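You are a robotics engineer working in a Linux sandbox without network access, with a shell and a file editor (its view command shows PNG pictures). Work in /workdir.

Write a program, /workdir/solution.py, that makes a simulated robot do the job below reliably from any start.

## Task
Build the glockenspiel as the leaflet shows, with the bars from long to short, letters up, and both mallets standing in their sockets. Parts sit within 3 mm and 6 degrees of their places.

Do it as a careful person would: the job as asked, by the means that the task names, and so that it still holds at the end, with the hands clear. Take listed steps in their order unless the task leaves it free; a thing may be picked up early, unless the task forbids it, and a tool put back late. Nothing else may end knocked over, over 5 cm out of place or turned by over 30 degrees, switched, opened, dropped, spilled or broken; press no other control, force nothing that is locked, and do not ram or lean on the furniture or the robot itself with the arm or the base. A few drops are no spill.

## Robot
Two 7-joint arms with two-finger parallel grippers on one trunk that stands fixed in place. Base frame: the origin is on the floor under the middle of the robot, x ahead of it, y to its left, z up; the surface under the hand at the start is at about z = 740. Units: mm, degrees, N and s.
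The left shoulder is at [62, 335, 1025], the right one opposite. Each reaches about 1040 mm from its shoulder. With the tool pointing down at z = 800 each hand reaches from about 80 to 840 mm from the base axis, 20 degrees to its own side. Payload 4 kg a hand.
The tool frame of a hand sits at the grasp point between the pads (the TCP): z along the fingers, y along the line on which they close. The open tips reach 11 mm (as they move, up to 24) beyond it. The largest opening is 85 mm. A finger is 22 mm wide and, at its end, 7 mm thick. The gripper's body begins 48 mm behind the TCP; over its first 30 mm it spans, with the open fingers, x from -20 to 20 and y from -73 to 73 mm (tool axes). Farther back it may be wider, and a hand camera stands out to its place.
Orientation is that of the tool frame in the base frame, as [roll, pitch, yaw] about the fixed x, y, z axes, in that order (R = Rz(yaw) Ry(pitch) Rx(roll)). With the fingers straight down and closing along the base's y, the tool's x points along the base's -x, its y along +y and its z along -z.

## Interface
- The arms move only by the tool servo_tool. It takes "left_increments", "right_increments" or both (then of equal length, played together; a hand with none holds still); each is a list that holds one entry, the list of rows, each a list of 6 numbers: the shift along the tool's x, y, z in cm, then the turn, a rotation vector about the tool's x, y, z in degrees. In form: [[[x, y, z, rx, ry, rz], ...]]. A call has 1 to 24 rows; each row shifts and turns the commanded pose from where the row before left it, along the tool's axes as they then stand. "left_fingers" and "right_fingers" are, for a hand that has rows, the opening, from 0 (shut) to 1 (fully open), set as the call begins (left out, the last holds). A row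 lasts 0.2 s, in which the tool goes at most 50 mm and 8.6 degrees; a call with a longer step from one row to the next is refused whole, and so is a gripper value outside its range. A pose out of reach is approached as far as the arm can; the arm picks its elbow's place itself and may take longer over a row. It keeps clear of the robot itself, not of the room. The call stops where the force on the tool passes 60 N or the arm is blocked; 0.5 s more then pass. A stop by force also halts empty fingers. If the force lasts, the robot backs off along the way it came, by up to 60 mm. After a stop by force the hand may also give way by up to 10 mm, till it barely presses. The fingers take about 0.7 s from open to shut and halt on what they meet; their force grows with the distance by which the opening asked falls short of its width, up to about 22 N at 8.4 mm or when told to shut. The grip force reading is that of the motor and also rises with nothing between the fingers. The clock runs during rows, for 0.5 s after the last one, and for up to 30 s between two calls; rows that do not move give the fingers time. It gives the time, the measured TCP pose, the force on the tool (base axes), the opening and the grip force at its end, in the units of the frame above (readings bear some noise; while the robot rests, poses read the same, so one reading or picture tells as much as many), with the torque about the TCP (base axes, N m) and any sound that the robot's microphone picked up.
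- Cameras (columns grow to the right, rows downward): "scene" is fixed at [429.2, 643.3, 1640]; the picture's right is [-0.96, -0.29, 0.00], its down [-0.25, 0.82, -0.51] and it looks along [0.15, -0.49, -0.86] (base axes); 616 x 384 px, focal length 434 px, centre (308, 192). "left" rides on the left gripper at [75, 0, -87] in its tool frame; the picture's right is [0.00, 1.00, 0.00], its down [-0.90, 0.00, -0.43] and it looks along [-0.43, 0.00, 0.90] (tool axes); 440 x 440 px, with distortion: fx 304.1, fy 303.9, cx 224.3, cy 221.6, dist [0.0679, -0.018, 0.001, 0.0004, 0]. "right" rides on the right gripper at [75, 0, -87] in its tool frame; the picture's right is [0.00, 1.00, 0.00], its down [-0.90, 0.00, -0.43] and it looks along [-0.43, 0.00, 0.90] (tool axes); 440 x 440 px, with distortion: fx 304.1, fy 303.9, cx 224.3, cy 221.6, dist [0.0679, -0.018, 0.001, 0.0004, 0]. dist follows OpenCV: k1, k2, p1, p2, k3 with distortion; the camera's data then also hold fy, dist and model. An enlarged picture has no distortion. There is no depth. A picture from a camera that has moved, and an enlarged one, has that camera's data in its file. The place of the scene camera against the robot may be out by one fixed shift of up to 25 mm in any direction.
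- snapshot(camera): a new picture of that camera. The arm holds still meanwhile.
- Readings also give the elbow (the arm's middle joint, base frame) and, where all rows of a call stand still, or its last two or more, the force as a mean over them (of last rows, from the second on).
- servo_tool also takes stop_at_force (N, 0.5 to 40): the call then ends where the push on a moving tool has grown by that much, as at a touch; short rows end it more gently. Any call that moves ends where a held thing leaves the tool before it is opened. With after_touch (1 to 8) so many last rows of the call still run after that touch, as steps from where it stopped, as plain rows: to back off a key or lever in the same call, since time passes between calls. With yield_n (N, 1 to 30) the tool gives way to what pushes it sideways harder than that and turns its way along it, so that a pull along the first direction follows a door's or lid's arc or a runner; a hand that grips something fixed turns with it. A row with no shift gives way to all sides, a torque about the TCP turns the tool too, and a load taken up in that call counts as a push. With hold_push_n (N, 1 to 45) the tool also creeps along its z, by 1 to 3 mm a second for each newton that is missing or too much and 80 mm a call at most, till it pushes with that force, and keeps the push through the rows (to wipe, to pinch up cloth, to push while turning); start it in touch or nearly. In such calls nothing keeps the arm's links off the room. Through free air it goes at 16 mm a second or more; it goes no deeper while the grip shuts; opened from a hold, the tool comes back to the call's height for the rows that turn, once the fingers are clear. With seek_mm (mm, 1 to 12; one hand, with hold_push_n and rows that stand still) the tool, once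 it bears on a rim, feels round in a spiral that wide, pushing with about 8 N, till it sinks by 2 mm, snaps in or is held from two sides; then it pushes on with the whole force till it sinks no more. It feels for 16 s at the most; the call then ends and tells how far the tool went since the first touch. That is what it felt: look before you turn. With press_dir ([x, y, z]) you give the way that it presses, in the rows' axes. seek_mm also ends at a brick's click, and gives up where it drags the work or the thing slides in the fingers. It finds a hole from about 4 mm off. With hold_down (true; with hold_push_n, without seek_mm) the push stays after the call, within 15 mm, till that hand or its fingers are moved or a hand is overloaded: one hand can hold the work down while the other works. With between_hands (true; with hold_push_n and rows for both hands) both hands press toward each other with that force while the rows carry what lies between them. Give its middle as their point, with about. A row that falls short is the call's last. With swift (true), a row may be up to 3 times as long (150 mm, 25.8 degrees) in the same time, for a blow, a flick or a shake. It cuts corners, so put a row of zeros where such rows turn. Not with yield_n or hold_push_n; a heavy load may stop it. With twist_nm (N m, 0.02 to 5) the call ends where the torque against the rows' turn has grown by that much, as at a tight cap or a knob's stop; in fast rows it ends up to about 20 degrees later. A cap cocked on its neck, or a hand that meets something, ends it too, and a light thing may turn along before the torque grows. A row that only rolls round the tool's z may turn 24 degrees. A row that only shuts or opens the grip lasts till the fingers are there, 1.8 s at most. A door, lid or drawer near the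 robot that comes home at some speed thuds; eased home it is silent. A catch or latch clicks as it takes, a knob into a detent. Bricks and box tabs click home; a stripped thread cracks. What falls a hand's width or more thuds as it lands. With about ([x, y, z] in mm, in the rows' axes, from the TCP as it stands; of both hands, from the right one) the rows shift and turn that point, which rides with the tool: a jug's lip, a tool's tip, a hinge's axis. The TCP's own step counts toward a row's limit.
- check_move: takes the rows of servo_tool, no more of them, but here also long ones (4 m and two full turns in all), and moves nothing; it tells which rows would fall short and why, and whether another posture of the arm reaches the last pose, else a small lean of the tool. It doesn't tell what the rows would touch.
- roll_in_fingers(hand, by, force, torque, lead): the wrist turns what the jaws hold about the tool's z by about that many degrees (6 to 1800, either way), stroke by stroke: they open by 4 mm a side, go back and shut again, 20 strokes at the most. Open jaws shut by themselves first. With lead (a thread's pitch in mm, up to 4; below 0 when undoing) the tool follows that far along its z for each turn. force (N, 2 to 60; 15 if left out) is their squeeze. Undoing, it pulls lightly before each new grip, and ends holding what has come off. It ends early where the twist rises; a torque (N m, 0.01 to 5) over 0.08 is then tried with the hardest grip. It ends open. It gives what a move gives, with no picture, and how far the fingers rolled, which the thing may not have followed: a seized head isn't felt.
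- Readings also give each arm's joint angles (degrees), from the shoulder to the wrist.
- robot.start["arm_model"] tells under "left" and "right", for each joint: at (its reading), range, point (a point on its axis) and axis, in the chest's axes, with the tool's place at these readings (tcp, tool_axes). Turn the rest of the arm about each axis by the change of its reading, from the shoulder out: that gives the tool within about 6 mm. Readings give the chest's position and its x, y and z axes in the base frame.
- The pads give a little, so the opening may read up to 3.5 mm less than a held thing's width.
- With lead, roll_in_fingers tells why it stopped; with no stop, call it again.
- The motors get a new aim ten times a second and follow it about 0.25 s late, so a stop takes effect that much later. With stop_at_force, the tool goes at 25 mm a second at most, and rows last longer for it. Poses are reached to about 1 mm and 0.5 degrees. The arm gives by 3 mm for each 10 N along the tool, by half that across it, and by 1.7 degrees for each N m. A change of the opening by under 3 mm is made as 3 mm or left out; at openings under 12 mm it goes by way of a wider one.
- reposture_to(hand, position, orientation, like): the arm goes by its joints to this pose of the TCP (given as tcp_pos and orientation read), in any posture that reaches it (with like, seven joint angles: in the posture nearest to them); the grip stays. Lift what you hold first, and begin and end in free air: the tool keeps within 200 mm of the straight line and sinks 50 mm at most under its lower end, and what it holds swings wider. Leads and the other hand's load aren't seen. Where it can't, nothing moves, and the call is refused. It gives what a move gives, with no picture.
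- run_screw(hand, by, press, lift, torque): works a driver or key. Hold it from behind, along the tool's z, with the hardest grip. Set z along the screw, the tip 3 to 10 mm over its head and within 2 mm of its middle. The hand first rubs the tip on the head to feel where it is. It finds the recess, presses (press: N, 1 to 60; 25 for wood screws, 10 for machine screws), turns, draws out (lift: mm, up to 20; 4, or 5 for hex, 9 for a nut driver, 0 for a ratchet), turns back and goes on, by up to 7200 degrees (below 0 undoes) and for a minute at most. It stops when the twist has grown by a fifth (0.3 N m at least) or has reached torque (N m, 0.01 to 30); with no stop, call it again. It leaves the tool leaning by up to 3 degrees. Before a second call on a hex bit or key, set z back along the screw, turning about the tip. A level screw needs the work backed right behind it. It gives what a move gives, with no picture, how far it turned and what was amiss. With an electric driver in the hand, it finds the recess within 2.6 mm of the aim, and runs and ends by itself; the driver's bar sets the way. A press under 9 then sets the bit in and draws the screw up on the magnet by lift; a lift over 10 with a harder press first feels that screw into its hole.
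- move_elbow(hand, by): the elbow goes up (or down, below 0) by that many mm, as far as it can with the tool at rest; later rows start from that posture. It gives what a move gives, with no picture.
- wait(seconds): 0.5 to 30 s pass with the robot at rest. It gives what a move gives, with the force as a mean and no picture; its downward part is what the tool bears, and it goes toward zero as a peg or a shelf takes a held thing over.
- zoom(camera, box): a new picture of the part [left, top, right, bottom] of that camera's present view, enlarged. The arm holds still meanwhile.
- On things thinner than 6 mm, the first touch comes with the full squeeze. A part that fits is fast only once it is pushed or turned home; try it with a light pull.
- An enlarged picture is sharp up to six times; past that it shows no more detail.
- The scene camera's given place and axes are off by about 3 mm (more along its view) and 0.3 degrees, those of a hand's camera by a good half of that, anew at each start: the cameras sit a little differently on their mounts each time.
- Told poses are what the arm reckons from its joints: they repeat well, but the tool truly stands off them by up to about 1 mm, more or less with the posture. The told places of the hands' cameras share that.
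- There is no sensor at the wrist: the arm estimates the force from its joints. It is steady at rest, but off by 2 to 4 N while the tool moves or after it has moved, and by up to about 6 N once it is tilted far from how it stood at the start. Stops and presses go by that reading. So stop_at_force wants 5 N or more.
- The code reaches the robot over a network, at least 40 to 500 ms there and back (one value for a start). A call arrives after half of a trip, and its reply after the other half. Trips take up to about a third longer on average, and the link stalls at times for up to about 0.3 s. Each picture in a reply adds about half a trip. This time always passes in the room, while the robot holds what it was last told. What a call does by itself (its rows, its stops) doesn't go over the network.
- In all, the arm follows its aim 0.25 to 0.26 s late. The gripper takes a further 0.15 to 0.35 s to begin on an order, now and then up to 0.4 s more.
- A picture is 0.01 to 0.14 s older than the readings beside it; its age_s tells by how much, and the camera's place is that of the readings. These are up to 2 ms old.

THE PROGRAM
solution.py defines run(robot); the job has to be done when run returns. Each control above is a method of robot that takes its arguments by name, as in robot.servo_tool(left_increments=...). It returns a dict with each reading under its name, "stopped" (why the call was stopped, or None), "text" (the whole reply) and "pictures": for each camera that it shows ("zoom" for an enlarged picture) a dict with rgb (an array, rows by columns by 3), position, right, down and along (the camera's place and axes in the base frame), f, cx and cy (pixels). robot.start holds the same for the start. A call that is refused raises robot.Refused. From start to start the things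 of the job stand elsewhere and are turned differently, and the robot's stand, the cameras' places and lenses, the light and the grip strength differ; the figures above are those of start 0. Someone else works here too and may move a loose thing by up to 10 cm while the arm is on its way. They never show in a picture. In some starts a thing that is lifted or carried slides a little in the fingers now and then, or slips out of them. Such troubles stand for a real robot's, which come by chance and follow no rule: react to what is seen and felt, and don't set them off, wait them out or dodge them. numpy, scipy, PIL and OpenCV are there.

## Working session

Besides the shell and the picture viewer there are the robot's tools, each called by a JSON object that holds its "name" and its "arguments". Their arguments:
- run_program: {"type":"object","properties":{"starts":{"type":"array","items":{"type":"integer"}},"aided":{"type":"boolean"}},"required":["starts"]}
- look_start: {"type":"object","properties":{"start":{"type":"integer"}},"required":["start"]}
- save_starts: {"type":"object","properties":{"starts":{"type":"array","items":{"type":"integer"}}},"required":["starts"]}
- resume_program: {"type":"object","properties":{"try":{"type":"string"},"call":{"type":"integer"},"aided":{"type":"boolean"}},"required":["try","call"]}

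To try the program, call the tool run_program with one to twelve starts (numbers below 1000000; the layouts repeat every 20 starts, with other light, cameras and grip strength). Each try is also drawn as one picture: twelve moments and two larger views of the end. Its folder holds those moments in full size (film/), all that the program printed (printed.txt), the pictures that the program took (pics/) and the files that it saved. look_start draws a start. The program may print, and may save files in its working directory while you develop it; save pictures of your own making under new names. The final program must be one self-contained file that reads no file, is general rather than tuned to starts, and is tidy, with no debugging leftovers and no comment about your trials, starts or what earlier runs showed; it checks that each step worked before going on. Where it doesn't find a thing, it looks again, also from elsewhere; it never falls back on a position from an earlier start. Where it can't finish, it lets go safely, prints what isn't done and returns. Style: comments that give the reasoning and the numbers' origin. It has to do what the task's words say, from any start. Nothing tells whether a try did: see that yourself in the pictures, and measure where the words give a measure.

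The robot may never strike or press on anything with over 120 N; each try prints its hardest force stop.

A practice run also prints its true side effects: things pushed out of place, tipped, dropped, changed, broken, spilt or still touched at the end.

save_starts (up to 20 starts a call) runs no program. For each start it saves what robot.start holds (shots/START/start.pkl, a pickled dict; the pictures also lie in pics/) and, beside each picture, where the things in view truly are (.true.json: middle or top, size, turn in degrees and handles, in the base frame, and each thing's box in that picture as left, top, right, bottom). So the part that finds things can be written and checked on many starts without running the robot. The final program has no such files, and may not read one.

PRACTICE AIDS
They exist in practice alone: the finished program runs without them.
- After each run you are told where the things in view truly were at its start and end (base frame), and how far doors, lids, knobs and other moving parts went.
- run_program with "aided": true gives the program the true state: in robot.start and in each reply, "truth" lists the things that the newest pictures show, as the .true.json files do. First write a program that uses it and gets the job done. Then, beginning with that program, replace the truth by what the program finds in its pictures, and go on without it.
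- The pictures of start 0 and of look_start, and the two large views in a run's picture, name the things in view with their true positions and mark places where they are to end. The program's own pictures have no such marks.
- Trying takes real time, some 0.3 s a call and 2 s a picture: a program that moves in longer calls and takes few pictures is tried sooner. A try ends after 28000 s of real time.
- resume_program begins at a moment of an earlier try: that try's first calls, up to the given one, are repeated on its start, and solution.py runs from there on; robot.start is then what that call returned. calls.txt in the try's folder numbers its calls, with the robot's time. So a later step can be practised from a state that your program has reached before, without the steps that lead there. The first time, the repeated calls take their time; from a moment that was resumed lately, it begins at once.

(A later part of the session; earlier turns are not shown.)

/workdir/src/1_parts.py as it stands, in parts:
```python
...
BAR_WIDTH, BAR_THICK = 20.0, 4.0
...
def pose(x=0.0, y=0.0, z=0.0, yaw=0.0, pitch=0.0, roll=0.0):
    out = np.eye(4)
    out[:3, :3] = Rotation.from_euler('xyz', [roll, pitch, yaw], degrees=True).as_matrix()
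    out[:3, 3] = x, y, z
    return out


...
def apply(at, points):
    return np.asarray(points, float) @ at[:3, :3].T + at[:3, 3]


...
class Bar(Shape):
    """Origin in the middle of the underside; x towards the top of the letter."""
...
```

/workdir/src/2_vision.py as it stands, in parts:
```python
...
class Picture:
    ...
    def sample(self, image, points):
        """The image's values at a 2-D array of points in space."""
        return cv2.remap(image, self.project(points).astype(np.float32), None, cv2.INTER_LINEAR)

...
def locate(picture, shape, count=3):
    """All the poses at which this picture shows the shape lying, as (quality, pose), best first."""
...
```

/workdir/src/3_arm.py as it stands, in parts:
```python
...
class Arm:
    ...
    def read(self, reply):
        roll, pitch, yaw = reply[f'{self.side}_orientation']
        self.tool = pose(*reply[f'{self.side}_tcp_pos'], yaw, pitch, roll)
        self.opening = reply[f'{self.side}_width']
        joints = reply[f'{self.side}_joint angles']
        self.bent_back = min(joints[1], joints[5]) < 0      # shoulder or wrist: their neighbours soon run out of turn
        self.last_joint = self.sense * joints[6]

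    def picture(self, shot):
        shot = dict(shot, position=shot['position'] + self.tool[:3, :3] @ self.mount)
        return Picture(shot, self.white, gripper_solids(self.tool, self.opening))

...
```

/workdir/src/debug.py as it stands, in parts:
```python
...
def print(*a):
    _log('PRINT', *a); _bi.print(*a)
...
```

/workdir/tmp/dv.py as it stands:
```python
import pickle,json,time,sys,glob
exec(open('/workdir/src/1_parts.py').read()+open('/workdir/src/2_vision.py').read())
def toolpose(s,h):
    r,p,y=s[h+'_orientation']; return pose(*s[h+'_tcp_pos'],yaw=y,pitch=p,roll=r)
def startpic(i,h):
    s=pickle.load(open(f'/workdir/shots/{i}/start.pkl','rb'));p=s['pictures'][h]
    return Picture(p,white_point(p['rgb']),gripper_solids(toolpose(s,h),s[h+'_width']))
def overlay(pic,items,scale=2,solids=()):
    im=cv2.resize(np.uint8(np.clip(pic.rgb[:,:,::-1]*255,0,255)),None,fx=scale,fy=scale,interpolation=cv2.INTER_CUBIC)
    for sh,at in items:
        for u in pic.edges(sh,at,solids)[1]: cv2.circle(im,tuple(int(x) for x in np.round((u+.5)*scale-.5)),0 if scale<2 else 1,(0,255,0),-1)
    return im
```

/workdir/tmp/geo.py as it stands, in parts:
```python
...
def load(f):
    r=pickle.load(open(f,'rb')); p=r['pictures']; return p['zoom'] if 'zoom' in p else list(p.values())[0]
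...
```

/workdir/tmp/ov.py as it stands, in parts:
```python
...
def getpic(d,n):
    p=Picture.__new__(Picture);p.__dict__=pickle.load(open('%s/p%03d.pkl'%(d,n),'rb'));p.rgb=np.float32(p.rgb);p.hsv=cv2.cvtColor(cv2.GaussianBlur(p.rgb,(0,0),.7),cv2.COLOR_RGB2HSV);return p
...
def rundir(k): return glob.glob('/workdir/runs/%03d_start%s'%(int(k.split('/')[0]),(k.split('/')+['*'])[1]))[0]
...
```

```bash
cd /workdir; cat tmp/ed.py tmp/sm.sh tmp/ov.py tmp/gb.py; cat tmp/lay.txt | head -60; ls runs runs/015_start14
```

```text
def sub(path, old, new):
    s=open(path).read(); assert s.count(old)==1, (path, s.count(old), old); open(path,'w').write(s.replace(old,new))
def between(path, a, b, new):
    s=open(path).read(); i=s.index(a); j=s.index(b,i); open(path,'w').write(s[:i]+new+s[j:])
P,V,A,B,D=['/workdir/src/%s.py'%n for n in('1_parts','2_vision','3_arm','4_build','debug')]
#!/bin/bash
# sm.sh run start from to width: compact log of one start
d=/workdir/runs/$(printf %03d $1)_start$2; awk -v a=${3:-0} -v b=${4:-99999} '$1+0>=a && $1+0<=b' $d/log.txt | grep -v -e ' locate ' -e '>> see_load' -e STATE | cut -c1-${5:-200}
# ov.py rundir scale cols n n n : overlay the fits of those looks
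exec(open('/workdir/tmp/dv.py').read())
def getpic(d,n):
    p=Picture.__new__(Picture);p.__dict__=pickle.load(open('%s/p%03d.pkl'%(d,n),'rb'));p.rgb=np.float32(p.rgb);p.hsv=cv2.cvtColor(cv2.GaussianBlur(p.rgb,(0,0),.7),cv2.COLOR_RGB2HSV);return p
def mk(d):
    s=globals()[d[0]](*([d[1]] if d[1] is not None else []))
    if d[0]=='Frame': s.fitted=[(mk(p),a) for p,a in d[2]]
    return s
def rundir(k): return glob.glob('/workdir/runs/%03d_start%s'%(int(k.split('/')[0]),(k.split('/')+['*'])[1]))[0]
if __name__=='__main__' and sys.argv[0].endswith('ov.py'):
    d=rundir(sys.argv[1]);sc=float(sys.argv[2]);cols=int(sys.argv[3]);F=pickle.load(open(d+'/fits.pkl','rb'));ims=[]
    for n in map(int,sys.argv[4:]):
        p=getpic(d,n);im=overlay(p,[],sc);best={}
        for f in F:
            if f[0]==n and f[1]!='exact_seat' and (f[1]!='locate' or f[5]>.5): best[(f[1],f[2][0],f[2][1],tuple(np.round(f[4][:2,3]/30)) if f[1]=='locate' else 0)]=f
        for f in best.values():
            for u in p.edges(mk(f[2]),f[4],f[6])[1]: cv2.circle(im,tuple(int(x) for x in np.round((u+.5)*sc-.5)),0 if sc<1.9 else 1,(0,255,0) if f[1]!='see_load' else (255,0,255),-1)
        cv2.putText(im,str(n),(3,20),0,.7,(0,255,255),2);ims.append(im)
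    while len(ims)%cols: ims.append(im*0)
    cv2.imwrite('/workdir/tmp/a.png',np.vstack([np.hstack(ims[k:k+cols]) for k in range(0,len(ims),cols)]))
# gb.py run scale cols n.. : refit with current code, colour good/bad points
import sys
exec(open('/workdir/tmp/ov.py').read().split("if __name__")[0])
def goodbad(p,shape,at,solids):
    pts,uv,normal,mix=p.edges(shape,at,solids)
    ticks=np.arange(-3,3.01,.25)
    prof=cv2.remap(cv2.GaussianBlur(p.rgb,(0,0),.6),np.float32(uv[:,None]+normal[:,None]*ticks[:,None]),None,cv2.INTER_CUBIC)
    st,ticks=contrast(prof[:,:-8]-prof[:,8:],mix[:,None]),ticks[4:-4]
    return uv,st.max(1)>.025,np.abs(ticks[st.argmax(1)])<.9
d=rundir(sys.argv[1]);sc=float(sys.argv[2]);cols=int(sys.argv[3]);F=pickle.load(open(d+'/fits.pkl','rb'));ims=[]
for arg in sys.argv[4:]:
    n,who=(arg.split(':')+['see_frame'])[:2];n=int(n)
    p=getpic(d,n);im=overlay(p,[],sc)
    fs=[f for f in F if f[0]==n and f[1]==who]
    if fs:
        f=max(fs,key=lambda f:f[5]);sh=mk(f[2]);at,q=_fit0([p],sh,f[3],f[7],f[6]) if '_fit0' in globals() else fit(p,sh,f[3],f[7],f[6])
        print(n,who,'old %.2f new %.2f'%(f[5],q),np.round(offset(f[4],at),2))
        for u,a,b in zip(*goodbad(p,sh,at,f[6])): cv2.circle(im,tuple(int(x) for x in np.round((u+.5)*sc-.5)),1,(0,255,0) if a and b else (255,128,0) if a else (255,0,255),-1)
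    cv2.putText(im,str(n),(3,20),0,.7,(0,255,255),2);ims.append(im)
while len(ims)%cols: ims.append(im*0)
cv2.imwrite('/workdir/tmp/a.png',np.vstack([np.hstack(ims[k:k+cols]) for k in range(0,len(ims),cols)]))
0 [480.2, 403.1, 1066.2] [453.9, -74.5, 1054.9] [ 429.2  643.3 1640. ] (384, 616, 3) 434.0 304.1 304.1
    glockenspiel frame [611.0, 57.0, 763.0] [306.0, 143.0, 47.0] -40.0 0 [740.0, 787.0]
    pin rail [600.0, -219.0, 768.0] [306.0, 14.0, 29.0] -7.0 0 [754.0, 783.0]
    pin rail [594.0, -269.0, 768.0] [306.0, 14.0, 29.0] -7.0 0 [754.0, 783.0]
    long red chime bar [686.0, 371.0, 756.0] [20.0, 130.0, 4.0] -92.0 0 [754.0, 758.0]
    long orange chime bar [522.0, 376.0, 756.0] [20.0, 125.0, 4.0] -92.0 0 [754.0, 758.0]
    long yellow chime bar [525.0, -157.0, 756.0] [20.0, 120.0, 4.0] -97.0 0 [754.0, 758.0]
    long green chime bar [519.0, 277.0, 756.0] [20.0, 115.0, 4.0] -92.0 0 [754.0, 758.0]
    teal chime bar [689.0, 471.0, 756.0] [20.0, 110.0, 4.0] -92.0 0 [754.0, 758.0]
    blue chime bar [525.0, 476.0, 756.0] [20.0, 105.0, 4.0] -92.0 0 [754.0, 758.0]
    purple chime bar [683.0, 271.0, 756.0] [20.0, 100.0, 4.0] -92.0 0 [754.0, 758.0]
    short red chime bar [520.0, 326.0, 756.0] [20.0, 95.0, 4.0] -92.0 0 [754.0, 758.0]
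    short orange chime bar [687.0, 421.0, 756.0] [20.0, 90.0, 4.0] -92.0 0 [754.0, 758.0]
    short yellow chime bar [523.0, 426.0, 756.0] [20.0, 85.0, 4.0] -92.0 0 [754.0, 758.0]
    short green chime bar [684.0, 321.0, 756.0] [20.0, 80.0, 4.0] -92.0 0 [754.0, 758.0]
    wooden mallet [586.0, -321.0, 757.0] [19.0, 19.0, 175.0] -97.0 90 [746.0, 768.0]
    wooden mallet [580.0, -366.0, 757.0] [19.0, 19.0, 175.0] -97.0 90 [746.0, 768.0]
1 [464.0, 282.7, 1085.2] [441.5, -129.8, 1069.0] [ 260.  -619.8 1597.6] (384, 616, 3) 402.0 304.1 304.1
    glockenspiel frame [556.0, -57.0, 763.0] [306.0, 143.0, 47.0] -24.0 0 [740.0, 787.0]
    pin rail [555.0, -318.0, 768.0] [306.0, 14.0, 29.0] 0.0 0 [754.0, 783.0]
    pin rail [555.0, -368.0, 768.0] [306.0, 14.0, 29.0] 0.0 0 [754.0, 783.0]
    long red chime bar [642.0, 269.0, 756.0] [20.0, 130.0, 4.0] -88.0 0 [754.0, 758.0]
    long orange chime bar [478.0, 263.0, 756.0] [20.0, 125.0, 4.0] -88.0 0 [754.0, 758.0]
    long yellow chime bar [473.0, -265.0, 756.0] [20.0, 120.0, 4.0] -90.0 0 [754.0, 758.0]
    long green chime bar [482.0, 163.0, 756.0] [20.0, 115.0, 4.0] -88.0 0 [754.0, 758.0]
    teal chime bar [637.0, 369.0, 756.0] [20.0, 110.0, 4.0] -88.0 0 [754.0, 758.0]
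    blue chime bar [474.0, 362.0, 756.0] [20.0, 105.0, 4.0] -88.0 0 [754.0, 758.0]
    purple chime bar [646.0, 169.0, 756.0] [20.0, 100.0, 4.0] -88.0 0 [754.0, 758.0]
    short red chime bar [480.0, 213.0, 756.0] [20.0, 95.0, 4.0] -88.0 0 [754.0, 758.0]
    short orange chime bar [639.0, 319.0, 756.0] [20.0, 90.0, 4.0] -88.0 0 [754.0, 758.0]
    short yellow chime bar [476.0, 313.0, 756.0] [20.0, 85.0, 4.0] -88.0 0 [754.0, 758.0]
    short green chime bar [644.0, 219.0, 756.0] [20.0, 80.0, 4.0] -88.0 0 [754.0, 758.0]
    wooden mallet [552.0, -420.0, 757.0] [19.0, 19.0, 175.0] -90.0 90 [746.0, 768.0]
    wooden mallet [552.0, -465.0, 757.0] [19.0, 19.0, 175.0] -90.0 90 [746.0, 768.0]
2 [458.1, 292.2, 1027.1] [528.4, -127.4, 1019.0] [ -39.1 1091.4 2080.4] (384, 616, 3) 527.5 304.1 304.1
    glockenspiel frame [544.0, 2.0, 763.0] [306.0, 143.0, 47.0] 103.0 0 [740.0, 787.0]
    pin rail [513.0, -277.0, 768.0] [306.0, 14.0, 29.0] 8.0 0 [754.0, 783.0]
    pin rail [544.0, -319.0, 768.0] [306.0, 14.0, 29.0] 2.0 0 [754.0, 783.0]
    long red chime bar [637.0, 315.0, 756.0] [20.0, 130.0, 4.0] -90.0 0 [754.0, 758.0]
    long orange chime bar [473.0, 315.0, 756.0] [20.0, 125.0, 4.0] -90.0 0 [754.0, 758.0]
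    long yellow chime bar [458.0, -219.0, 756.0] [20.0, 120.0, 4.0] -88.0 0 [754.0, 758.0]
    long green chime bar [473.0, 215.0, 756.0] [20.0, 115.0, 4.0] -90.0 0 [754.0, 758.0]
    teal chime bar [637.0, 415.0, 756.0] [20.0, 110.0, 4.0] -90.0 0 [754.0, 758.0]
    blue chime bar [473.0, 415.0, 756.0] [20.0, 105.0, 4.0] -90.0 0 [754.0, 758.0]
    purple chime bar [637.0, 215.0, 756.0] [20.0, 100.0, 4.0] -90.0 0 [754.0, 758.0]
    short red chime bar [473.0, 265.0, 756.0] [20.0, 95.0, 4.0] -90.0 0 [754.0, 758.0]
    short orange chime bar [637.0, 365.0, 756.0] [20.0, 90.0, 4.0] -90.0 0 [754.0, 758.0]
    short yellow chime bar [473.0, 365.0, 756.0] [20.0, 85.0, 4.0] -90.0 0 [754.0, 758.0]
    short green chime bar [637.0, 265.0, 756.0] [20.0, 80.0, 4.0] -90.0 0 [754.0, 758.0]
    wooden mallet [544.0, -371.0, 757.0] [19.0, 19.0, 175.0] -88.0 90 [746.0, 768.0]
    wooden mallet [545.0, -416.0, 757.0] [19.0, 19.0, 175.0] -88.0 90 [746.0, 768.0]
3 [457.0, 351.9, 1019.6] [374.3, -34.5, 1078.1] [ 287.5  -82.  1829.6] (384, 616, 3) 394.5 304.1 304.1
    glockenspiel frame [555.0, 53.0, 763.0] [306.0, 143.0, 47.0] 90.0 0 [740.0, 787.0]
    pin rail [505.0, -218.0, 768.0] [306.0, 14.0, 29.0] 0.0 0 [754.0, 783.0]
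    pin rail [505.0, -268.0, 768.0] [306.0, 14.0, 29.0] 0.0 0 [754.0, 783.0]
    long red chime bar [587.0, 362.0, 756.0] [20.0, 130.0, 4.0] -91.0 0 [754.0, 758.0]
    long orange chime bar [423.0, 364.0, 756.0] [20.0, 125.0, 4.0] -91.0 0 [754.0, 758.0]
    long yellow chime bar [423.0, -165.0, 756.0] [20.0, 120.0, 4.0] -90.0 0 [754.0, 758.0]
    long green chime bar [422.0, 264.0, 756.0] [20.0, 115.0, 4.0] -91.0 0 [754.0, 758.0]
    teal chime bar [589.0, 462.0, 756.0] [20.0, 110.0, 4.0] -91.0 0 [754.0, 758.0]
runs:
002_start1
003_start0
004_start12
005_start12
006_start12
007_start12
008_start12
009_start12
010_start12
011_start12
012_start0
012_start2
012_start3
012_start5
012_start6
012_start8
013_start12
013_start14
013_start3
014_start12
015_start0
015_start14
015_start19
015_start4

runs/015_start14:
calls.txt
film
film.png
fits.pkl
log.txt
p001.pkl
p002.pkl
p003.pkl
p004.pkl
p005.pkl
p006.pkl
p007.pkl
p008.pkl
p009.pkl
p010.pkl
p011.pkl
p012.pkl
p013.pkl
p014.pkl
p015.pkl
p016.pkl
p017.pkl
p018.pkl
p019.pkl
p020.pkl
p021.pkl
p022.pkl
p023.pkl
p024.pkl
p025.pkl
p026.pkl
p027.pkl
p028.pkl
p029.pkl
p030.pkl
p031.pkl
p032.pkl
p033.pkl
p034.pkl
p035.pkl
p036.pkl
p037.pkl
p038.pkl
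p039.pkl
p040.pkl
p041.pkl
p042.pkl
p043.pkl
p044.pkl
p045.pkl
p046.pkl
p047.pkl
p048.pkl
p049.pkl
p050.pkl
p051.pkl
p052.pkl
p053.pkl
p054.pkl
p055.pkl
p056.pkl
p057.pkl
p058.pkl
p059.pkl
p060.pkl
p061.pkl
p062.pkl
p063.pkl
p064.pkl
p065.pkl
p066.pkl
p067.pkl
p068.pkl
p069.pkl
p070.pkl
p071.pkl
p072.pkl
p073.pkl
p074.pkl
p075.pkl
p076.pkl
p077.pkl
p078.pkl
p079.pkl
p080.pkl
p081.pkl
p082.pkl
p083.pkl
p084.pkl
p085.pkl
p086.pkl
p087.pkl
p088.pkl
p089.pkl
p090.pkl
p091.pkl
p092.pkl
p093.pkl
p094.pkl
pics
printed.txt
solution.py
states.pkl
```

```bash
cd /workdir && grep -v "servo\|fit .* locate" runs/015_start14/log.txt | cut -c1-170 | head -150
```

```text
    0 >> park left
    5 >> park right
    9 STATE 2 put_on
    9 >> put_on pin rail 
    9 >> plan pin rail   
    9    plan right [-2.4 0.0 27.6|180.0 -10.0 0.0]
    9 >> inspect right pin rail  
   32 look 1 right [658.2 -356.6 933.3|179.8 -10.1 4.2] 27.3
   32   fit 1 inspect pin rail q=0.88 [630.0 -359.8 755.7|0.0 0.0 4.2] moved [-0.20 0.62 -0.15 0.00 0.00 0.01]
   32   fit 1 inspect pin rail q=0.48 [654.6 -358.0 755.7|0.0 -0.0 4.2] moved [-0.07 0.60 -0.19 0.00 -0.00 0.00]
   32   fit 1 inspect pin rail q=0.67 [605.6 -361.6 755.3|0.0 -0.0 4.1] moved [-0.17 0.59 -0.52 0.00 -0.00 -0.01]
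   32 >> pick right pin rail  
   40 look 2 right [628.1 -360.1 827.6|-179.7 -9.9 4.2] 13.9
   40 >> see_load right 
   40   fit 2 see_load pin rail q=0.95 [630.4 -360.4 800.2|0.3 -0.1 4.3] moved [-0.16 -0.01 -0.74 0.00 -0.12 0.00]
   40    held [-2.4 0.6 27.4|-180.0 -9.8 -0.0] mount [-0.30 -0.01 1.67]
   40 STATE 10 insert
   40 >> insert right pin rail  
   44 look 3 right [676.1 -3.5 910.4|-179.9 -9.5 7.8] 13.9
   44 >> see_load right 
   44   fit 3 see_load pin rail q=0.93 [677.9 -3.6 883.2|0.1 0.5 7.9] moved [0.27 0.21 0.30 -0.00 0.18 0.03]
   44    held [-2.7 0.4 27.1|-180.0 -10.0 -0.0] mount [-0.30 -0.62 1.67]
   44   fit 3 see_frame frame q=0.97 [628.5 -9.3 740.9|-0.0 -0.0 -169.1] moved [0.09 -0.21 0.87 0.00 -0.00 -0.15]
   44 >> thread right  
   61 look 4 right [632.0 -38.2 797.6|180.0 -9.8 7.5] 13.9
   61 >> see_load right 
   61   fit 4 see_load pin rail q=0.94 [634.5 -38.1 770.6|0.0 -0.0 7.5] moved [-0.01 0.14 -0.87 0.01 -0.20 -0.02]
   61    held [-2.1 0.3 27.1|-180.0 -9.8 -0.0] mount [-0.30 -0.62 1.67]
   61 << thread True
   61 << insert True
   61 >> seated right pin rail 
   65 look 5 right [675.9 -3.4 904.3|179.9 -9.7 7.5] 60.1
   65 >> shows_seated  pin rail 
   65   fit 5 see_frame frame q=0.65 [628.9 -9.6 740.9|0.0 0.0 -169.4] moved [-0.34 1.68 -0.00 0.00 0.00 0.27]
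   65   fit 5 shows_seated pin rail q=0.94 [634.6 -38.4 770.3|0.4 0.1 -172.4] moved [-0.34 0.36 -1.06 0.37 0.06 0.16]
   65 << shows_seated True
   65 << seated True
   65 << put_on True
   65 STATE 24 put_on
   65 >> put_on pin rail 
   65 >> survey   
   79 look 6 right [328.7 -299.4 1045.9|-180.0 0.0 0.0] 84.9
   79 >> survey   
   79 >> park right
   90 look 7 right [328.3 1.4 1044.8|179.8 -0.1 0.0] 84.9
   90 >> survey   
   97 look 8 right [479.1 -299.9 1045.8|-180.0 0.0 0.0] 84.9
   97 >> survey   
  103 look 9 right [639.5 -298.7 1045.4|179.9 0.1 0.0] 84.9
  103 >> survey   
  103 >> park right
  113 look 10 left [479.6 330.1 1045.6|-179.7 -0.1 0.2] 85.2
  113 >> survey   
  120 look 11 left [639.2 329.8 1044.8|-179.9 0.2 0.1] 85.2
  120 >> survey   
  128 look 12 left [329.2 330.5 1044.8|179.8 -0.1 0.1] 85.2
  128 >> survey   
  128 >> park left
  138 look 13 left [478.5 -0.3 1043.4|-179.7 -0.3 -0.4] 85.2
  138 >> survey   
  145 look 14 left [565.2 0.2 1034.4|-179.8 -14.9 -0.1] 85.2
  145 >> shift fallen pin rail   
  145 >> plan fallen pin rail   
  145    plan right [0.0 25.1 26.6|180.0 10.0 90.0]
  145 >> inspect right fallen pin rail  
  145 >> park left
  158 look 15 right [628.2 -233.1 932.2|-179.9 0.3 93.5] 13.3
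  158   fit 15 inspect fallen pin rail q=0.92 [630.3 -219.6 740.2|0.0 0.0 2.9] moved [0.31 0.96 4.18 0.00 -0.00 0.12]
  158   fit 15 inspect fallen pin rail q=0.81 [654.8 -218.3 740.4|-0.0 0.0 2.9] moved [-1.17 0.72 4.47 0.00 0.00 0.12]
  158   fit 15 inspect fallen pin rail q=0.74 [605.8 -220.8 740.5|-0.0 0.0 2.9] moved [0.26 1.28 4.51 0.00 -0.00 0.11]
  158 >> pick right fallen pin rail  
  166 >> put_down right 
  176 >> survey   
  181 look 16 right [627.7 -224.0 1045.4|180.0 -0.1 0.0] 84.9
  181 >> plan pin rail   
  181    plan right [-2.4 0.0 27.6|180.0 -10.0 0.0]
  181 >> inspect right pin rail  
  190 look 17 right [685.0 -31.0 945.1|-179.8 -10.0 7.4] 27.9
  190   fit 17 inspect pin rail q=0.46 [659.0 -35.2 769.3|0.0 0.0 7.5] moved [0.66 0.56 1.46 0.00 0.00 -0.07]
  190   fit 17 inspect pin rail q=0.46 [683.4 -31.9 769.4|0.0 0.0 7.5] moved [-0.50 0.53 1.63 0.00 -0.00 -0.07]
  190   fit 17 inspect pin rail q=0.75 [634.7 -38.4 769.5|0.0 0.0 7.5] moved [0.67 0.59 1.69 0.00 0.00 -0.07]
  190 >> pick right pin rail  
  198 look 18 right [631.9 -39.6 841.3|179.7 -10.0 7.5] 13.9
  198 >> see_load right 
  198   fit 18 see_load pin rail q=0.95 [633.8 -39.7 815.2|-0.3 0.1 7.5] moved [0.24 -0.22 0.28 0.03 0.02 0.03]
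  198    held [-2.7 0.2 26.1|-180.0 -10.1 -0.0] mount [-0.30 -0.62 1.82]
  198 STATE 70 insert
  198 >> insert right pin rail  
  200 look 19 right [676.0 2.4 908.4|179.6 -10.0 13.9] 13.9
  200 >> see_load right 
  200   fit 19 see_load pin rail q=0.93 [677.2 2.1 881.2|-0.3 0.3 13.8] moved [-0.18 0.24 -0.06 0.03 0.18 -0.04]
  200    held [-3.6 0.4 27.0|-179.9 -10.3 0.0] mount [-0.30 -0.84 1.82]
  200   fit 19 see_frame frame q=0.52 [628.2 -11.0 740.4|0.0 -0.0 -169.4] moved [-0.26 -1.42 0.37 0.00 -0.00 -0.50]
  200 >> survey   
  202 look 20 right [554.4 -9.9 1036.0|180.0 -15.1 0.3] 13.9
  202 >> survey   
  207 look 21 right [629.1 -84.6 1035.7|-179.9 -15.1 89.9] 13.9
  207 >> survey   
  212 look 22 right [565.7 -0.4 1036.7|179.7 -15.3 0.2] 13.9
  212 >> survey   
  215 look 23 right [479.5 0.0 1046.5|-179.8 -0.1 0.3] 13.9
  215 >> survey   
  220 look 24 right [639.4 -301.4 1045.3|-179.8 -0.1 -0.2] 13.9
  220 >> survey   
  225 look 25 right [328.9 -0.7 1045.8|-179.8 -0.1 -0.2] 13.9
  225 >> survey   
  229 look 26 right [480.0 -301.8 1045.6|-179.8 -0.1 -0.2] 13.9
  229 >> survey   
  235 look 27 right [579.8 224.6 1018.0|-179.6 -25.0 59.7] 13.9
  235 >> survey   
  239 look 28 right [374.9 268.8 1019.0|-179.8 -25.1 30.0] 13.9
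  239 >> survey   
  245 look 29 right [328.7 -301.1 1046.0|179.9 0.1 -0.2] 13.9
  245 >> survey   
  251 look 30 right [329.6 255.3 1036.0|179.9 -15.1 90.1] 13.9
  251 >> survey   
  257 look 31 right [640.2 -74.8 1036.2|179.8 -15.0 90.0] 13.9
  257 >> survey   
  260 look 32 right [479.5 -1.1 1046.1|180.0 0.2 90.1] 13.9
  260 >> survey   
  265 look 33 right [640.2 -300.8 1046.2|180.0 0.2 90.0] 13.9
  265 >> survey   
  270 look 34 right [330.7 -1.6 1046.7|180.0 0.1 90.1] 13.9
  270 >> survey   
  275 look 35 right [480.6 -302.0 1046.0|180.0 0.2 90.0] 13.9
  275 >> survey   
  281 look 36 right [579.5 224.4 1019.1|180.0 -24.9 60.0] 13.9
  281 >> survey   
  284 look 37 right [480.4 207.6 1018.9|-180.0 -25.2 90.2] 13.9
  284 >> survey   
  291 look 38 right [329.6 -423.3 1019.9|-179.8 -24.9 90.0] 13.9
  291 >> survey   
  298 look 39 right [329.2 255.0 1036.7|-179.9 -15.1 90.0] 13.9
  298 PRINT the frame is not to be seen
  298 >> put_down right 
  306 >> survey   
  309 look 40 right [561.4 -38.8 1036.4|-179.8 -15.0 -0.1] 13.9
  309 >> survey   
  318 look 41 right [635.1 -113.3 1035.1|179.9 -15.2 89.9] 13.9
  318 >> survey   
  327 look 42 right [565.9 -0.2 1036.3|-179.8 -14.9 0.3] 13.9
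  327 >> shift fallen pin rail   
  327 >> plan fallen pin rail   
  327    plan right [0.0 25.1 26.6|180.0 10.0 90.0]
  327 >> inspect right fallen pin rail  
  336 look 43 right [630.8 -233.6 937.1|-179.7 -0.1 94.5] 12.4
  336   fit 43 inspect fallen pin rail q=0.93 [628.2 -217.2 740.2|0.0 0.0 4.1] moved [-0.97 0.43 -0.52 0.00 -0.00 0.33]
  336   fit 43 inspect fallen pin rail q=0.74 [652.7 -215.4 740.5|-0.0 0.0 4.1] moved [-0.93 0.32 -0.13 0.00 0.00 0.36]
  336   fit 43 inspect fallen pin rail q=0.75 [603.7 -218.9 740.6|-0.0 0.0 4.1] moved [-0.99 0.72 -0.08 0.00 -0.00 -0.42]
  336 >> pick right fallen pin rail  
```

```bash
cd /workdir && tmp/sm.sh 15 14 145 182 230 | cut -c1-230; python3 tmp/ov.py 15/14 1 3 15 16 5; ls runs/015_start14/film
```

```text
  145 servo 46 move l 4 [565.2 0.2 1034.4|-179.8 -14.9 -0.1] lag [-0.76 -0.20 1.21 0.17 -0.10 0.10] w 85.2 F [0.2, 1.7, 1.5] q [35, 33, -4, 65, 12, 70, -41] ey 202  
  145 look 14 left [565.2 0.2 1034.4|-179.8 -14.9 -0.1] 85.2
  145 >> shift fallen pin rail   
  145 >> plan fallen pin rail   
  145    plan right [0.0 25.1 26.6|180.0 10.0 90.0]
  145 >> inspect right fallen pin rail  
  145 >> park left
  154 servo 48 move l 13 [469.4 460.6 999.4|180.0 0.0 58.8] lag [0.20 -0.82 0.60 0.00 -0.00 0.04] w 85.2 F [-0.7, -0.8, 1.1] q [-7, 19, 14, 92, -5, 69, -35] ey 353  
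  158 servo 49 move r 17 [628.2 -233.1 932.2|-179.9 0.3 93.5] lag [1.03 -1.09 0.37 0.10 -0.30 0.04] w 13.3 F [0.5, -0.9, -0.9] q [-2, 44, -25, 66, 18, 73, 71] ey -348  
  158 look 15 right [628.2 -233.1 932.2|-179.9 0.3 93.5] 13.3
  158   fit 15 inspect fallen pin rail q=0.92 [630.3 -219.6 740.2|0.0 0.0 2.9] moved [0.31 0.96 4.18 0.00 -0.00 0.12]
  158   fit 15 inspect fallen pin rail q=0.81 [654.8 -218.3 740.4|-0.0 0.0 2.9] moved [-1.17 0.72 4.47 0.00 0.00 0.12]
  158   fit 15 inspect fallen pin rail q=0.74 [605.8 -220.8 740.5|-0.0 0.0 2.9] moved [0.26 1.28 4.51 0.00 -0.00 0.11]
  158 >> pick right fallen pin rail  
  160 servo 51 move r 4 [628.6 -194.3 798.5|179.9 9.9 93.1] lag [0.28 -0.39 0.05 -0.13 0.10 -0.19] w 13.3 F [0.4, 0.3, -0.7] q [9, 54, -17, 70, 27, 62, 58] ey -277  
  162 servo 52 follow r 6 [628.2 -194.7 776.5|-180.0 10.0 93.1] lag [-0.09 -0.81 0.11 -0.03 -0.00 -0.19] w 13.3 F [-0.1, -0.6, -0.2] q [9, 56, -17, 71, 27, 59, 57] ey -275  
  164 servo 53 follow r 7 [628.2 -194.8 766.4|179.9 10.0 93.1] lag [-0.17 -0.82 0.23 -0.13 0.00 -0.19] w 13.3 F [0.0, 0.2, -0.2] q [10, 57, -16, 71, 28, 58, 57] ey -274  
  165 servo 54 grip r 1 [628.1 -194.9 766.3|-180.0 10.0 93.1] lag [-0.25 -0.92 0.34 -0.03 -0.00 -0.19] w 4.0 F [0.0, 0.3, -0.1] q [10, 57, -16, 71, 28, 58, 57] ey -274  
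  166 servo 55 move r 2 [628.5 -195.0 811.3|180.0 9.9 93.1] lag [-0.37 -0.53 0.36 -0.03 0.10 -0.19] w 4.0 F [-0.6, -0.9, -0.9] q [9, 53, -17, 70, 26, 63, 59] ey -280  
  166 >> put_down right 
  170 servo 56 move r 13 [629.8 -239.4 806.2|179.9 -60.0 93.6] lag [0.21 0.12 -0.21 -0.05 0.00 -0.03] w 4.0 F [0.9, -0.9, 1.0] q [-38, 79, -52, 65, -5, 65, 110] ey -591  
  172 servo 57 follow r 7 [629.4 -239.6 781.5|180.0 -59.9 93.5] lag [-0.48 -0.29 -0.01 -0.03 -0.10 0.02] w 4.0 F [-0.5, -0.3, 0.1] q [-37, 82, -51, 65, -5, 64, 111] ey -591  
  174 servo 58 follow r 8 [629.4 -238.7 781.0|180.0 -59.9 93.5] lag [7.76 -0.24 -3.73 -0.03 -0.10 0.02] w 4.0 F [0.2, 0.1, 0.4] q [-37, 82, -51, 65, -5, 64, 111] ey -590 stopped in row 6 (right hand): the force on the tool changed
  175 servo 59 grip r 1 [630.2 -240.0 781.0|180.0 -59.9 93.5] lag [-0.67 0.72 -1.17 -0.03 -0.10 0.02] w 13.9 F [-0.2, 0.1, 0.1] q [-37, 82, -51, 64, -5, 64, 111] ey -590  
  176 servo 60 move r 1 [630.9 -261.6 793.7|179.9 -59.9 93.6] lag [-0.48 0.08 -1.22 -0.05 -0.10 -0.03] w 13.9 F [0.0, -1.0, 1.0] q [-39, 81, -51, 63, -5, 68, 111] ey -598  
  176 >> survey   
  181 servo 61 move r 23 [627.7 -224.0 1045.4|180.0 -0.1 0.0] lag [-0.50 0.87 0.22 -0.00 0.10 0.00] w 84.9 F [0.0, -0.3, -1.9] q [9, 38, -1, 51, 0, 90, -11] ey -290  
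  181 look 16 right [627.7 -224.0 1045.4|180.0 -0.1 0.0] 84.9
  181 >> plan pin rail   
  181    plan right [-2.4 0.0 27.6|180.0 -10.0 0.0]
  181 >> inspect right pin rail  
00_0s.png
01_44s.png
02_86s.png
03_120s.png
04_154s.png
05_191s.png
06_245s.png
07_306s.png
08_389s.png
09_495s.png
10_628s.png
11_778s.png
```

View /workdir/tmp/a.png

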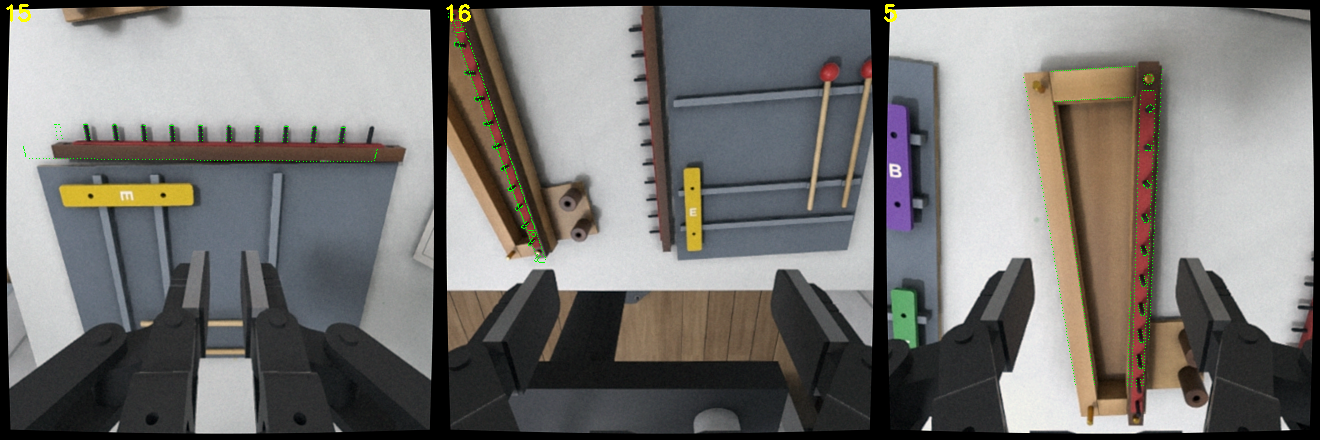

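```bash
cd /workdir && for d in runs/01[2-5]_start*; do grep -n -B4 "left the tool" $d/log.txt | grep -v "fit \|see_load\|STATE" | cut -c1-260 | sed "s|^|$(basename $d) |"; done; for d in runs/015_start*; do echo $d; cat $d/printed.txt | cut -c1-150; done
```

```text
015_start0 1300- 1346 look 200 right [330.2 255.8 1036.1|180.0 -15.1 89.9] 6.0
015_start0 1301- 1346 PRINT the mallet is not to be seen
015_start0 1302- 1346 >> put_down right 
015_start0 1303- 1352 servo 590 move r 16 [512.8 -169.8 1064.7|180.0 12.3 23.9] lag [-0.08 0.56 0.32 0.02 -0.09 0.10] w 6.0 F [0.5, 0.2, -0.2] q [12, 34, -14, 57, 8, 101, -1] ey -283  
015_start0 1304: 1354 servo 591 move r 16 [548.9 -256.1 1064.6|-179.9 17.7 10.4] lag [-165.15 -104.83 -208.71 -6.15 7.14 -16.03] w 0.0 F [-0.1, 0.9, -0.1] q [4, 41, -10, 46, 6, 110, -2] ey -313 stopped in row 4 (right hand): the held thing left the tool; the commanded po
015_start4 565-  434    held [-1.4 0.6 23.0|-180.0 -10.7 -0.0] mount [-0.46 0.95 2.98]
015_start4 567-  434 >> insert right 95 mm red bar  
015_start4 568:  438 servo 231 move r 16 [571.0 70.8 855.7|180.0 -10.1 40.7] lag [189.93 -74.20 23.74 -9.54 -0.57 51.95] w 0.0 F [0.2, 2.2, 1.9] q [28, 50, -19, 68, 17, 54, -8] ey -181 stopped in row 8 (right hand): the held thing left the tool; the commanded pose is now
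runs/015_start0
the right arm fell short of a pose: out of reach
the right arm fell short of a pose: out of reach
the right arm fell short of a pose: out of reach
the mallet is not to be seen
the right arm fell short of a pose: out of reach
the mallet is not to be seen
the right arm fell short of a pose: out of reach
the mallet is not to be seen
the right arm fell short of a pose: out of reach
the mallet is not to be seen
the right arm fell short of a pose: out of reach
the mallet is not to be seen
the right arm fell short of a pose: out of reach
the mallet is not to be seen
the mallet slipped out of the fingers
The glockenspiel is built.
runs/015_start14
the frame is not to be seen
the pin rail no longer lies where it was seen
the pin rail no longer lies where it was seen
the frame is not to be seen
Not put on: pin rail, 130 mm red bar, 125 mm orange bar, 120 mm yellow bar, 115 mm green bar, 110 mm teal bar, 105 mm blue bar, 100 mm purple bar, 95 
runs/015_start19
the right arm fell short of a pose: out of reach
the right arm fell short of a pose: out of reach
the right arm fell short of a pose: out of reach
the mallet slipped out of the fingers
The glockenspiel is built.
runs/015_start4
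the 95 mm red bar slipped out of the fingers
the 95 mm red bar lies on its face
the 95 mm red bar lies on its face
the 95 mm red bar lies on its face
the 95 mm red bar lies on its face
the 95 mm red bar lies on its face
the 95 mm red bar lies on its face
the 95 mm red bar lies on its face
the 95 mm red bar lies on its face
the 95 mm red bar lies on its face
Not put on: 95 mm red bar, 90 mm orange bar, 85 mm yellow bar, 80 mm green bar, mallet, mallet
```

```bash
cd /workdir && cat tmp/t4.py tmp/dv.py tmp/t1.py tmp/pl.py; nproc; python3 tmp/t4.py 15/0 15/19 15/4 2>&1 | tail -5
```

```text
# letter scores of all inspect pictures
import sys
exec(open('/workdir/tmp/ov.py').read().split("if __name__")[0])
rows=[]
for k in sys.argv[1:]:
    d=rundir(k);F=pickle.load(open(d+'/fits.pkl','rb'));row=[];seen=set()
    for f in F:
        if f[1]=='inspect' and f[2][0]=='Bar' and f[2][1] not in seen and f[5]>.7:
            seen.add(f[2][1]);p=getpic(d,f[0]);at=f[4]
            up, left = np.meshgrid(np.arange(11, -11, -.25), np.arange(8, -8, -.25), indexing='ij')
            patch = p.sample(p.rgb, apply(at, np.stack([up, left, np.full_like(up, BAR_THICK)], -1)))
            w=patch.min(2)/(patch.max(2)+.02);ink=w>(np.percentile(w,25)+.9)/2
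            row.append(np.vstack([np.uint8(np.clip(patch[:,:,::-1]*255,0,255)),np.uint8(ink[...,None]*np.ones(3)*255)]))
    row+=[row[0]*0]*(11-len(row));rows.append(np.hstack(row))
cv2.imwrite('/workdir/tmp/b.png',np.vstack(rows))
import pickle,json,time,sys,glob
exec(open('/workdir/src/1_parts.py').read()+open('/workdir/src/2_vision.py').read())
def toolpose(s,h):
    r,p,y=s[h+'_orientation']; return pose(*s[h+'_tcp_pos'],yaw=y,pitch=p,roll=r)
def startpic(i,h):
    s=pickle.load(open(f'/workdir/shots/{i}/start.pkl','rb'));p=s['pictures'][h]
    return Picture(p,white_point(p['rgb']),gripper_solids(toolpose(s,h),s[h+'_width']))
def overlay(pic,items,scale=2,solids=()):
    im=cv2.resize(np.uint8(np.clip(pic.rgb[:,:,::-1]*255,0,255)),None,fx=scale,fy=scale,interpolation=cv2.INTER_CUBIC)
    for sh,at in items:
        for u in pic.edges(sh,at,solids)[1]: cv2.circle(im,tuple(int(x) for x in np.round((u+.5)*scale-.5)),0 if scale<2 else 1,(0,255,0),-1)
    return im
exec(open('/workdir/tmp/dv.py').read())
for i in map(int,sys.argv[1:]):
    T=json.load(open(f'shots/{i}/pics/000_scene.true.json'))['things'];t0=time.time();out=[]
    for h in('left','right'):
        pic=startpic(i,h)
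        for sh in ([Bar(k) for k in range(11) if k!=2] if h=='left' else [Frame(),Rail(),FallenRail(),Mallet(),Bar(2)]):
            res=locate(pic,sh)
            tt=[t for t in T if (t['size'][1]==sh.length if isinstance(sh,Bar) else sh.name.split()[-1] in t['name'])]
            c={Bar:(0,0,2),Rail:(0,0,14.5),Frame:(0,22.6,23),Mallet:(-12.8,0,0),FallenRail:(0,8.5,7)}[type(sh)]
            s=type(sh).__name__[:2]+str(getattr(sh,'index',''))+':'
            for q,at in res:
                e=min((apply(at,c)-t['centre'] for t in tt),key=np.linalg.norm)
                s+=' %.2f/%.0f'%(q,np.linalg.norm(e))
                if isinstance(sh,Bar): s+='+-0'[[1,-1,0].index(letter_side(pic,sh,at)*np.sign(at[0,0]))]
            out.append(s)
    print(i,'%.0fs'%(time.time()-t0),' | '.join(out),flush=True)
# offline: plan costs for all parts in all layouts
import pickle,json,sys
exec(open('/workdir/solution.py').read().split('# ================= dev')[0])
class R: pass
for i in map(int,sys.argv[1:]):
    r=R(); r.start=pickle.load(open(f'/workdir/shots/{i}/start.pkl','rb'));b=Builder(r)
    T=json.load(open(f'shots/{i}/pics/000_scene.true.json'))['things']
    get=lambda k:[t for t in T if k in t['name']]
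    f=get('frame')[0];yaw=f['yaw']
    b.frame_at=pose(*f['centre'][:2],740,yaw=yaw)@pose(y=-22.6);b.note_extent(b.frame,b.frame_at)
    items=[(Rail(),pose(*t['centre'][:2],754,yaw=t['yaw']),s) for t,s in zip(get('pin rail'),Rail.seats)]
    for k in range(11):
        t=[t for t in get('chime bar') if t['size'][1]==Bar(k).length][0];items.append((Bar(k),pose(*t['centre'][:2],754,yaw=t['yaw']+90),Bar(k).seat))
    for t,(x,y) in zip(get('wooden mallet'),sorted(SOCKETS,key=lambda p:-np.linalg.norm(apply(b.frame_at,(*p,0))[:2]-(400,-400)))): items.append((Mallet(),pose(*t['centre'][:2],757,yaw=t['yaw']+90)@pose(12.8),pose(x,y,SOCKET_TOP-SOCKET_DEPTH+100,pitch=-90)))
    for p,at,s in items: b.note_extent(p,at)
    out=[]
    for p,at,s in items:
        try:
            arm,hold=b.plan(p,at,0,lambda arm,hold:b.placing(arm,p,s,hold)[0]);b.active=arm;c=b.cost(arm,at@hold,b.hover(p,at@hold))+b.placing(arm,p,s,hold)[0]
            out.append('%s%.0f/%d'%(arm.side[0],c,round(np.degrees(np.arcsin(-hold[0,2]*np.sign(hold[0,0]))))))
            turn=b.placing(arm,p,s,hold)[1]
            if isinstance(p,Mallet): out[-1]+='h%d'%heading(b.frame_at@s@turn@hold)
            elif abs(turn[2,1])>.01: out[-1]+='R%.0f'%np.degrees(np.arcsin(turn[2,1]))
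        except TypeError: out.append('INF')
        b.frame.fitted.append((p,s));b.standing+=[s]*isinstance(p,Mallet)
    print(i,round(yaw),' '.join(out))
2
```

View /workdir/tmp/b.png

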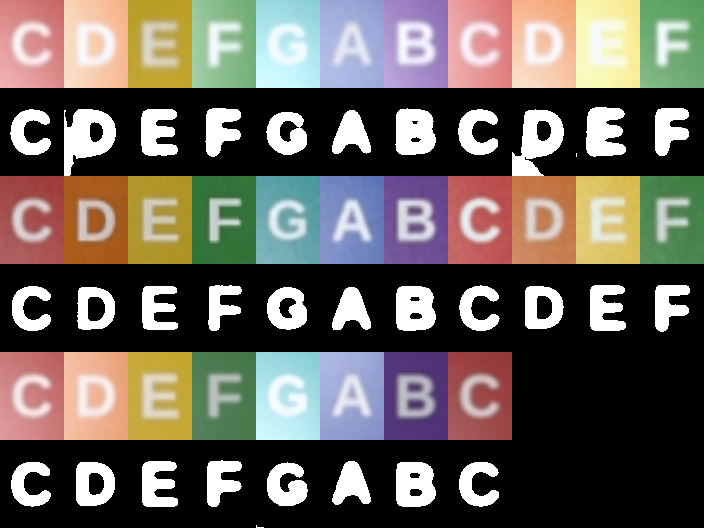

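```bash
cd /workdir && cat > tmp/t5.py <<'EOF'
import sys
exec(open('/workdir/tmp/ov.py').read().split("if __name__")[0])
def letter_match(picture, bar, at):
    up, left = np.meshgrid(np.arange(9, -9, -.25), np.arange(8, -8, -.25), indexing='ij')
    patch = picture.sample(picture.rgb, apply(at, np.stack([up, left, np.full_like(up, BAR_THICK)], -1)))
    ink = cv2.morphologyEx(cv2.GaussianBlur(patch.min(2), (0, 0), 1), cv2.MORPH_TOPHAT, np.ones((25, 25)))
    drawn = cv2.putText(np.zeros((80, 80), np.uint8), bar.letter, (15, 60), cv2.FONT_HERSHEY_SIMPLEX, 2, 255, 9)
    x, y, w, h = cv2.boundingRect(drawn)
    letter = np.pad(cv2.resize(np.float32(drawn[y:y + h, x:x + w]), (round(44 * w / h * 1.08), 44), interpolation=cv2.INTER_AREA), 6)
    letter=cv2.GaussianBlur(letter,(0,0),2)
    return [cv2.matchTemplate(ink, t, cv2.TM_CCOEFF_NORMED).max() for t in (letter, letter[::-1, ::-1].copy())], ink, letter
rows=[]
for k in sys.argv[1:]:
    d=rundir(k);F=pickle.load(open(d+'/fits.pkl','rb'));out=[];row=[]
    for f in F:
        if f[1]=='inspect' and f[2][0]=='Bar' and f[5]>.7:
            p=getpic(d,f[0]);b=Bar(f[2][1]);s,ink,l=letter_match(p,b,f[4]);out.append('%s%.2f/%.2f'%(b.letter,*s))
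    print(k,' '.join(out[:13]))
for i in range(0,20,3):
    pic=startpic(i,'left');out=[]
    for k in range(11):
        if k==2: continue
        for q,at in locate(pic,Bar(k))[:1]:
            at=at@pose(yaw=180*(at[0,0]<0))
            s,ink,l=letter_match(pic,Bar(k),at);out.append('%s%.2f/%.2f'%(Bar(k).letter,*s))
    print(i,' '.join(out))
cv2.imwrite('tmp/b.png',np.hstack([cv2.resize(letter_match(pic,Bar(k),at)[2],(56,56)) for k in range(7)]))
print(cv2.__version__)
EOF
python3 tmp/t5.py 15/0 15/19 15/4 13/3 13/12 12/0 12/2 12/5 12/6 12/8
```

```text
15/0 C0.97/0.75 D0.93/0.85 E0.93/0.50 F0.91/0.42 G0.93/0.80 A0.97/0.38 B0.97/0.92 C0.96/0.78 D0.95/0.85 E0.92/0.48 E0.47/0.94 E0.93/0.47 F0.92/0.45
15/19 C0.97/0.73 C0.95/0.74 D0.96/0.84 E0.92/0.52 F0.91/0.38 G0.94/0.81 A0.96/0.37 B0.97/0.93 C0.97/0.75 D0.96/0.85 E0.93/0.51 F0.91/0.40
15/4 C0.96/0.76 D0.96/0.86 E0.92/0.53 F0.91/0.41 G0.94/0.80 G0.81/0.94 A0.95/0.35 B0.97/0.93 C0.97/0.75 C0.09/0.14 C0.18/0.17 C0.23/0.09 C0.17/0.10
13/3 C0.95/0.74 D0.95/0.84 E0.93/0.53 F0.91/0.42 G0.91/0.77 A0.94/0.36 B0.95/0.91 C0.95/0.75 D0.96/0.85 E0.90/0.55 E0.55/0.89 E0.91/0.53 E0.53/0.90
13/12 C0.96/0.75 D0.96/0.86 E0.93/0.52 F0.91/0.41 G0.93/0.80 A0.96/0.34 B0.96/0.92 C0.97/0.75 D0.96/0.85 E0.93/0.50 F0.92/0.44
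12/0 
12/2 
12/5 
12/6 
12/8 
0 C0.82/0.49 D0.89/0.82 F0.86/0.52 G0.58/0.45 A0.86/0.36 B0.60/0.58 C0.89/0.65 D0.64/0.58 E0.75/0.42 F0.77/0.52
3 C0.96/0.73 D0.97/0.86 F0.91/0.43 G0.92/0.83 A0.95/0.34 B0.91/0.86 C0.97/0.73 D0.95/0.85 E0.93/0.50 F0.91/0.46
6 C0.88/0.62 D0.93/0.85 F0.90/0.50 G0.72/0.59 A0.91/0.36 B0.63/0.62 C0.91/0.69 D0.84/0.75 E0.92/0.51 F0.85/0.54
9 C0.97/0.74 D0.13/0.15 F0.01/0.20 G0.94/0.82 B0.97/0.93 D0.97/0.86 F0.91/0.44
12 C0.92/0.70 D0.96/0.87 F0.90/0.45 G0.91/0.82 A0.94/0.33 B0.91/0.88 C0.96/0.74 D0.94/0.85 E0.94/0.50 F0.89/0.49
15 C0.91/0.67 D0.94/0.85 F0.90/0.48 G0.81/0.71 A0.91/0.33 B0.72/0.70 C0.93/0.68 D0.89/0.81 E0.89/0.47 F0.84/0.50
18 C0.91/0.66 F0.91/0.50 G0.80/0.66 B0.77/0.75 C0.94/0.72 D0.92/0.84 E0.68/0.35 F0.84/0.53
4.12.0[ WARN:0@45.511] global loadsave.cpp:1063 imwrite_ Unsupported depth image for selected encoder is fallbacked to CV_8U.
```

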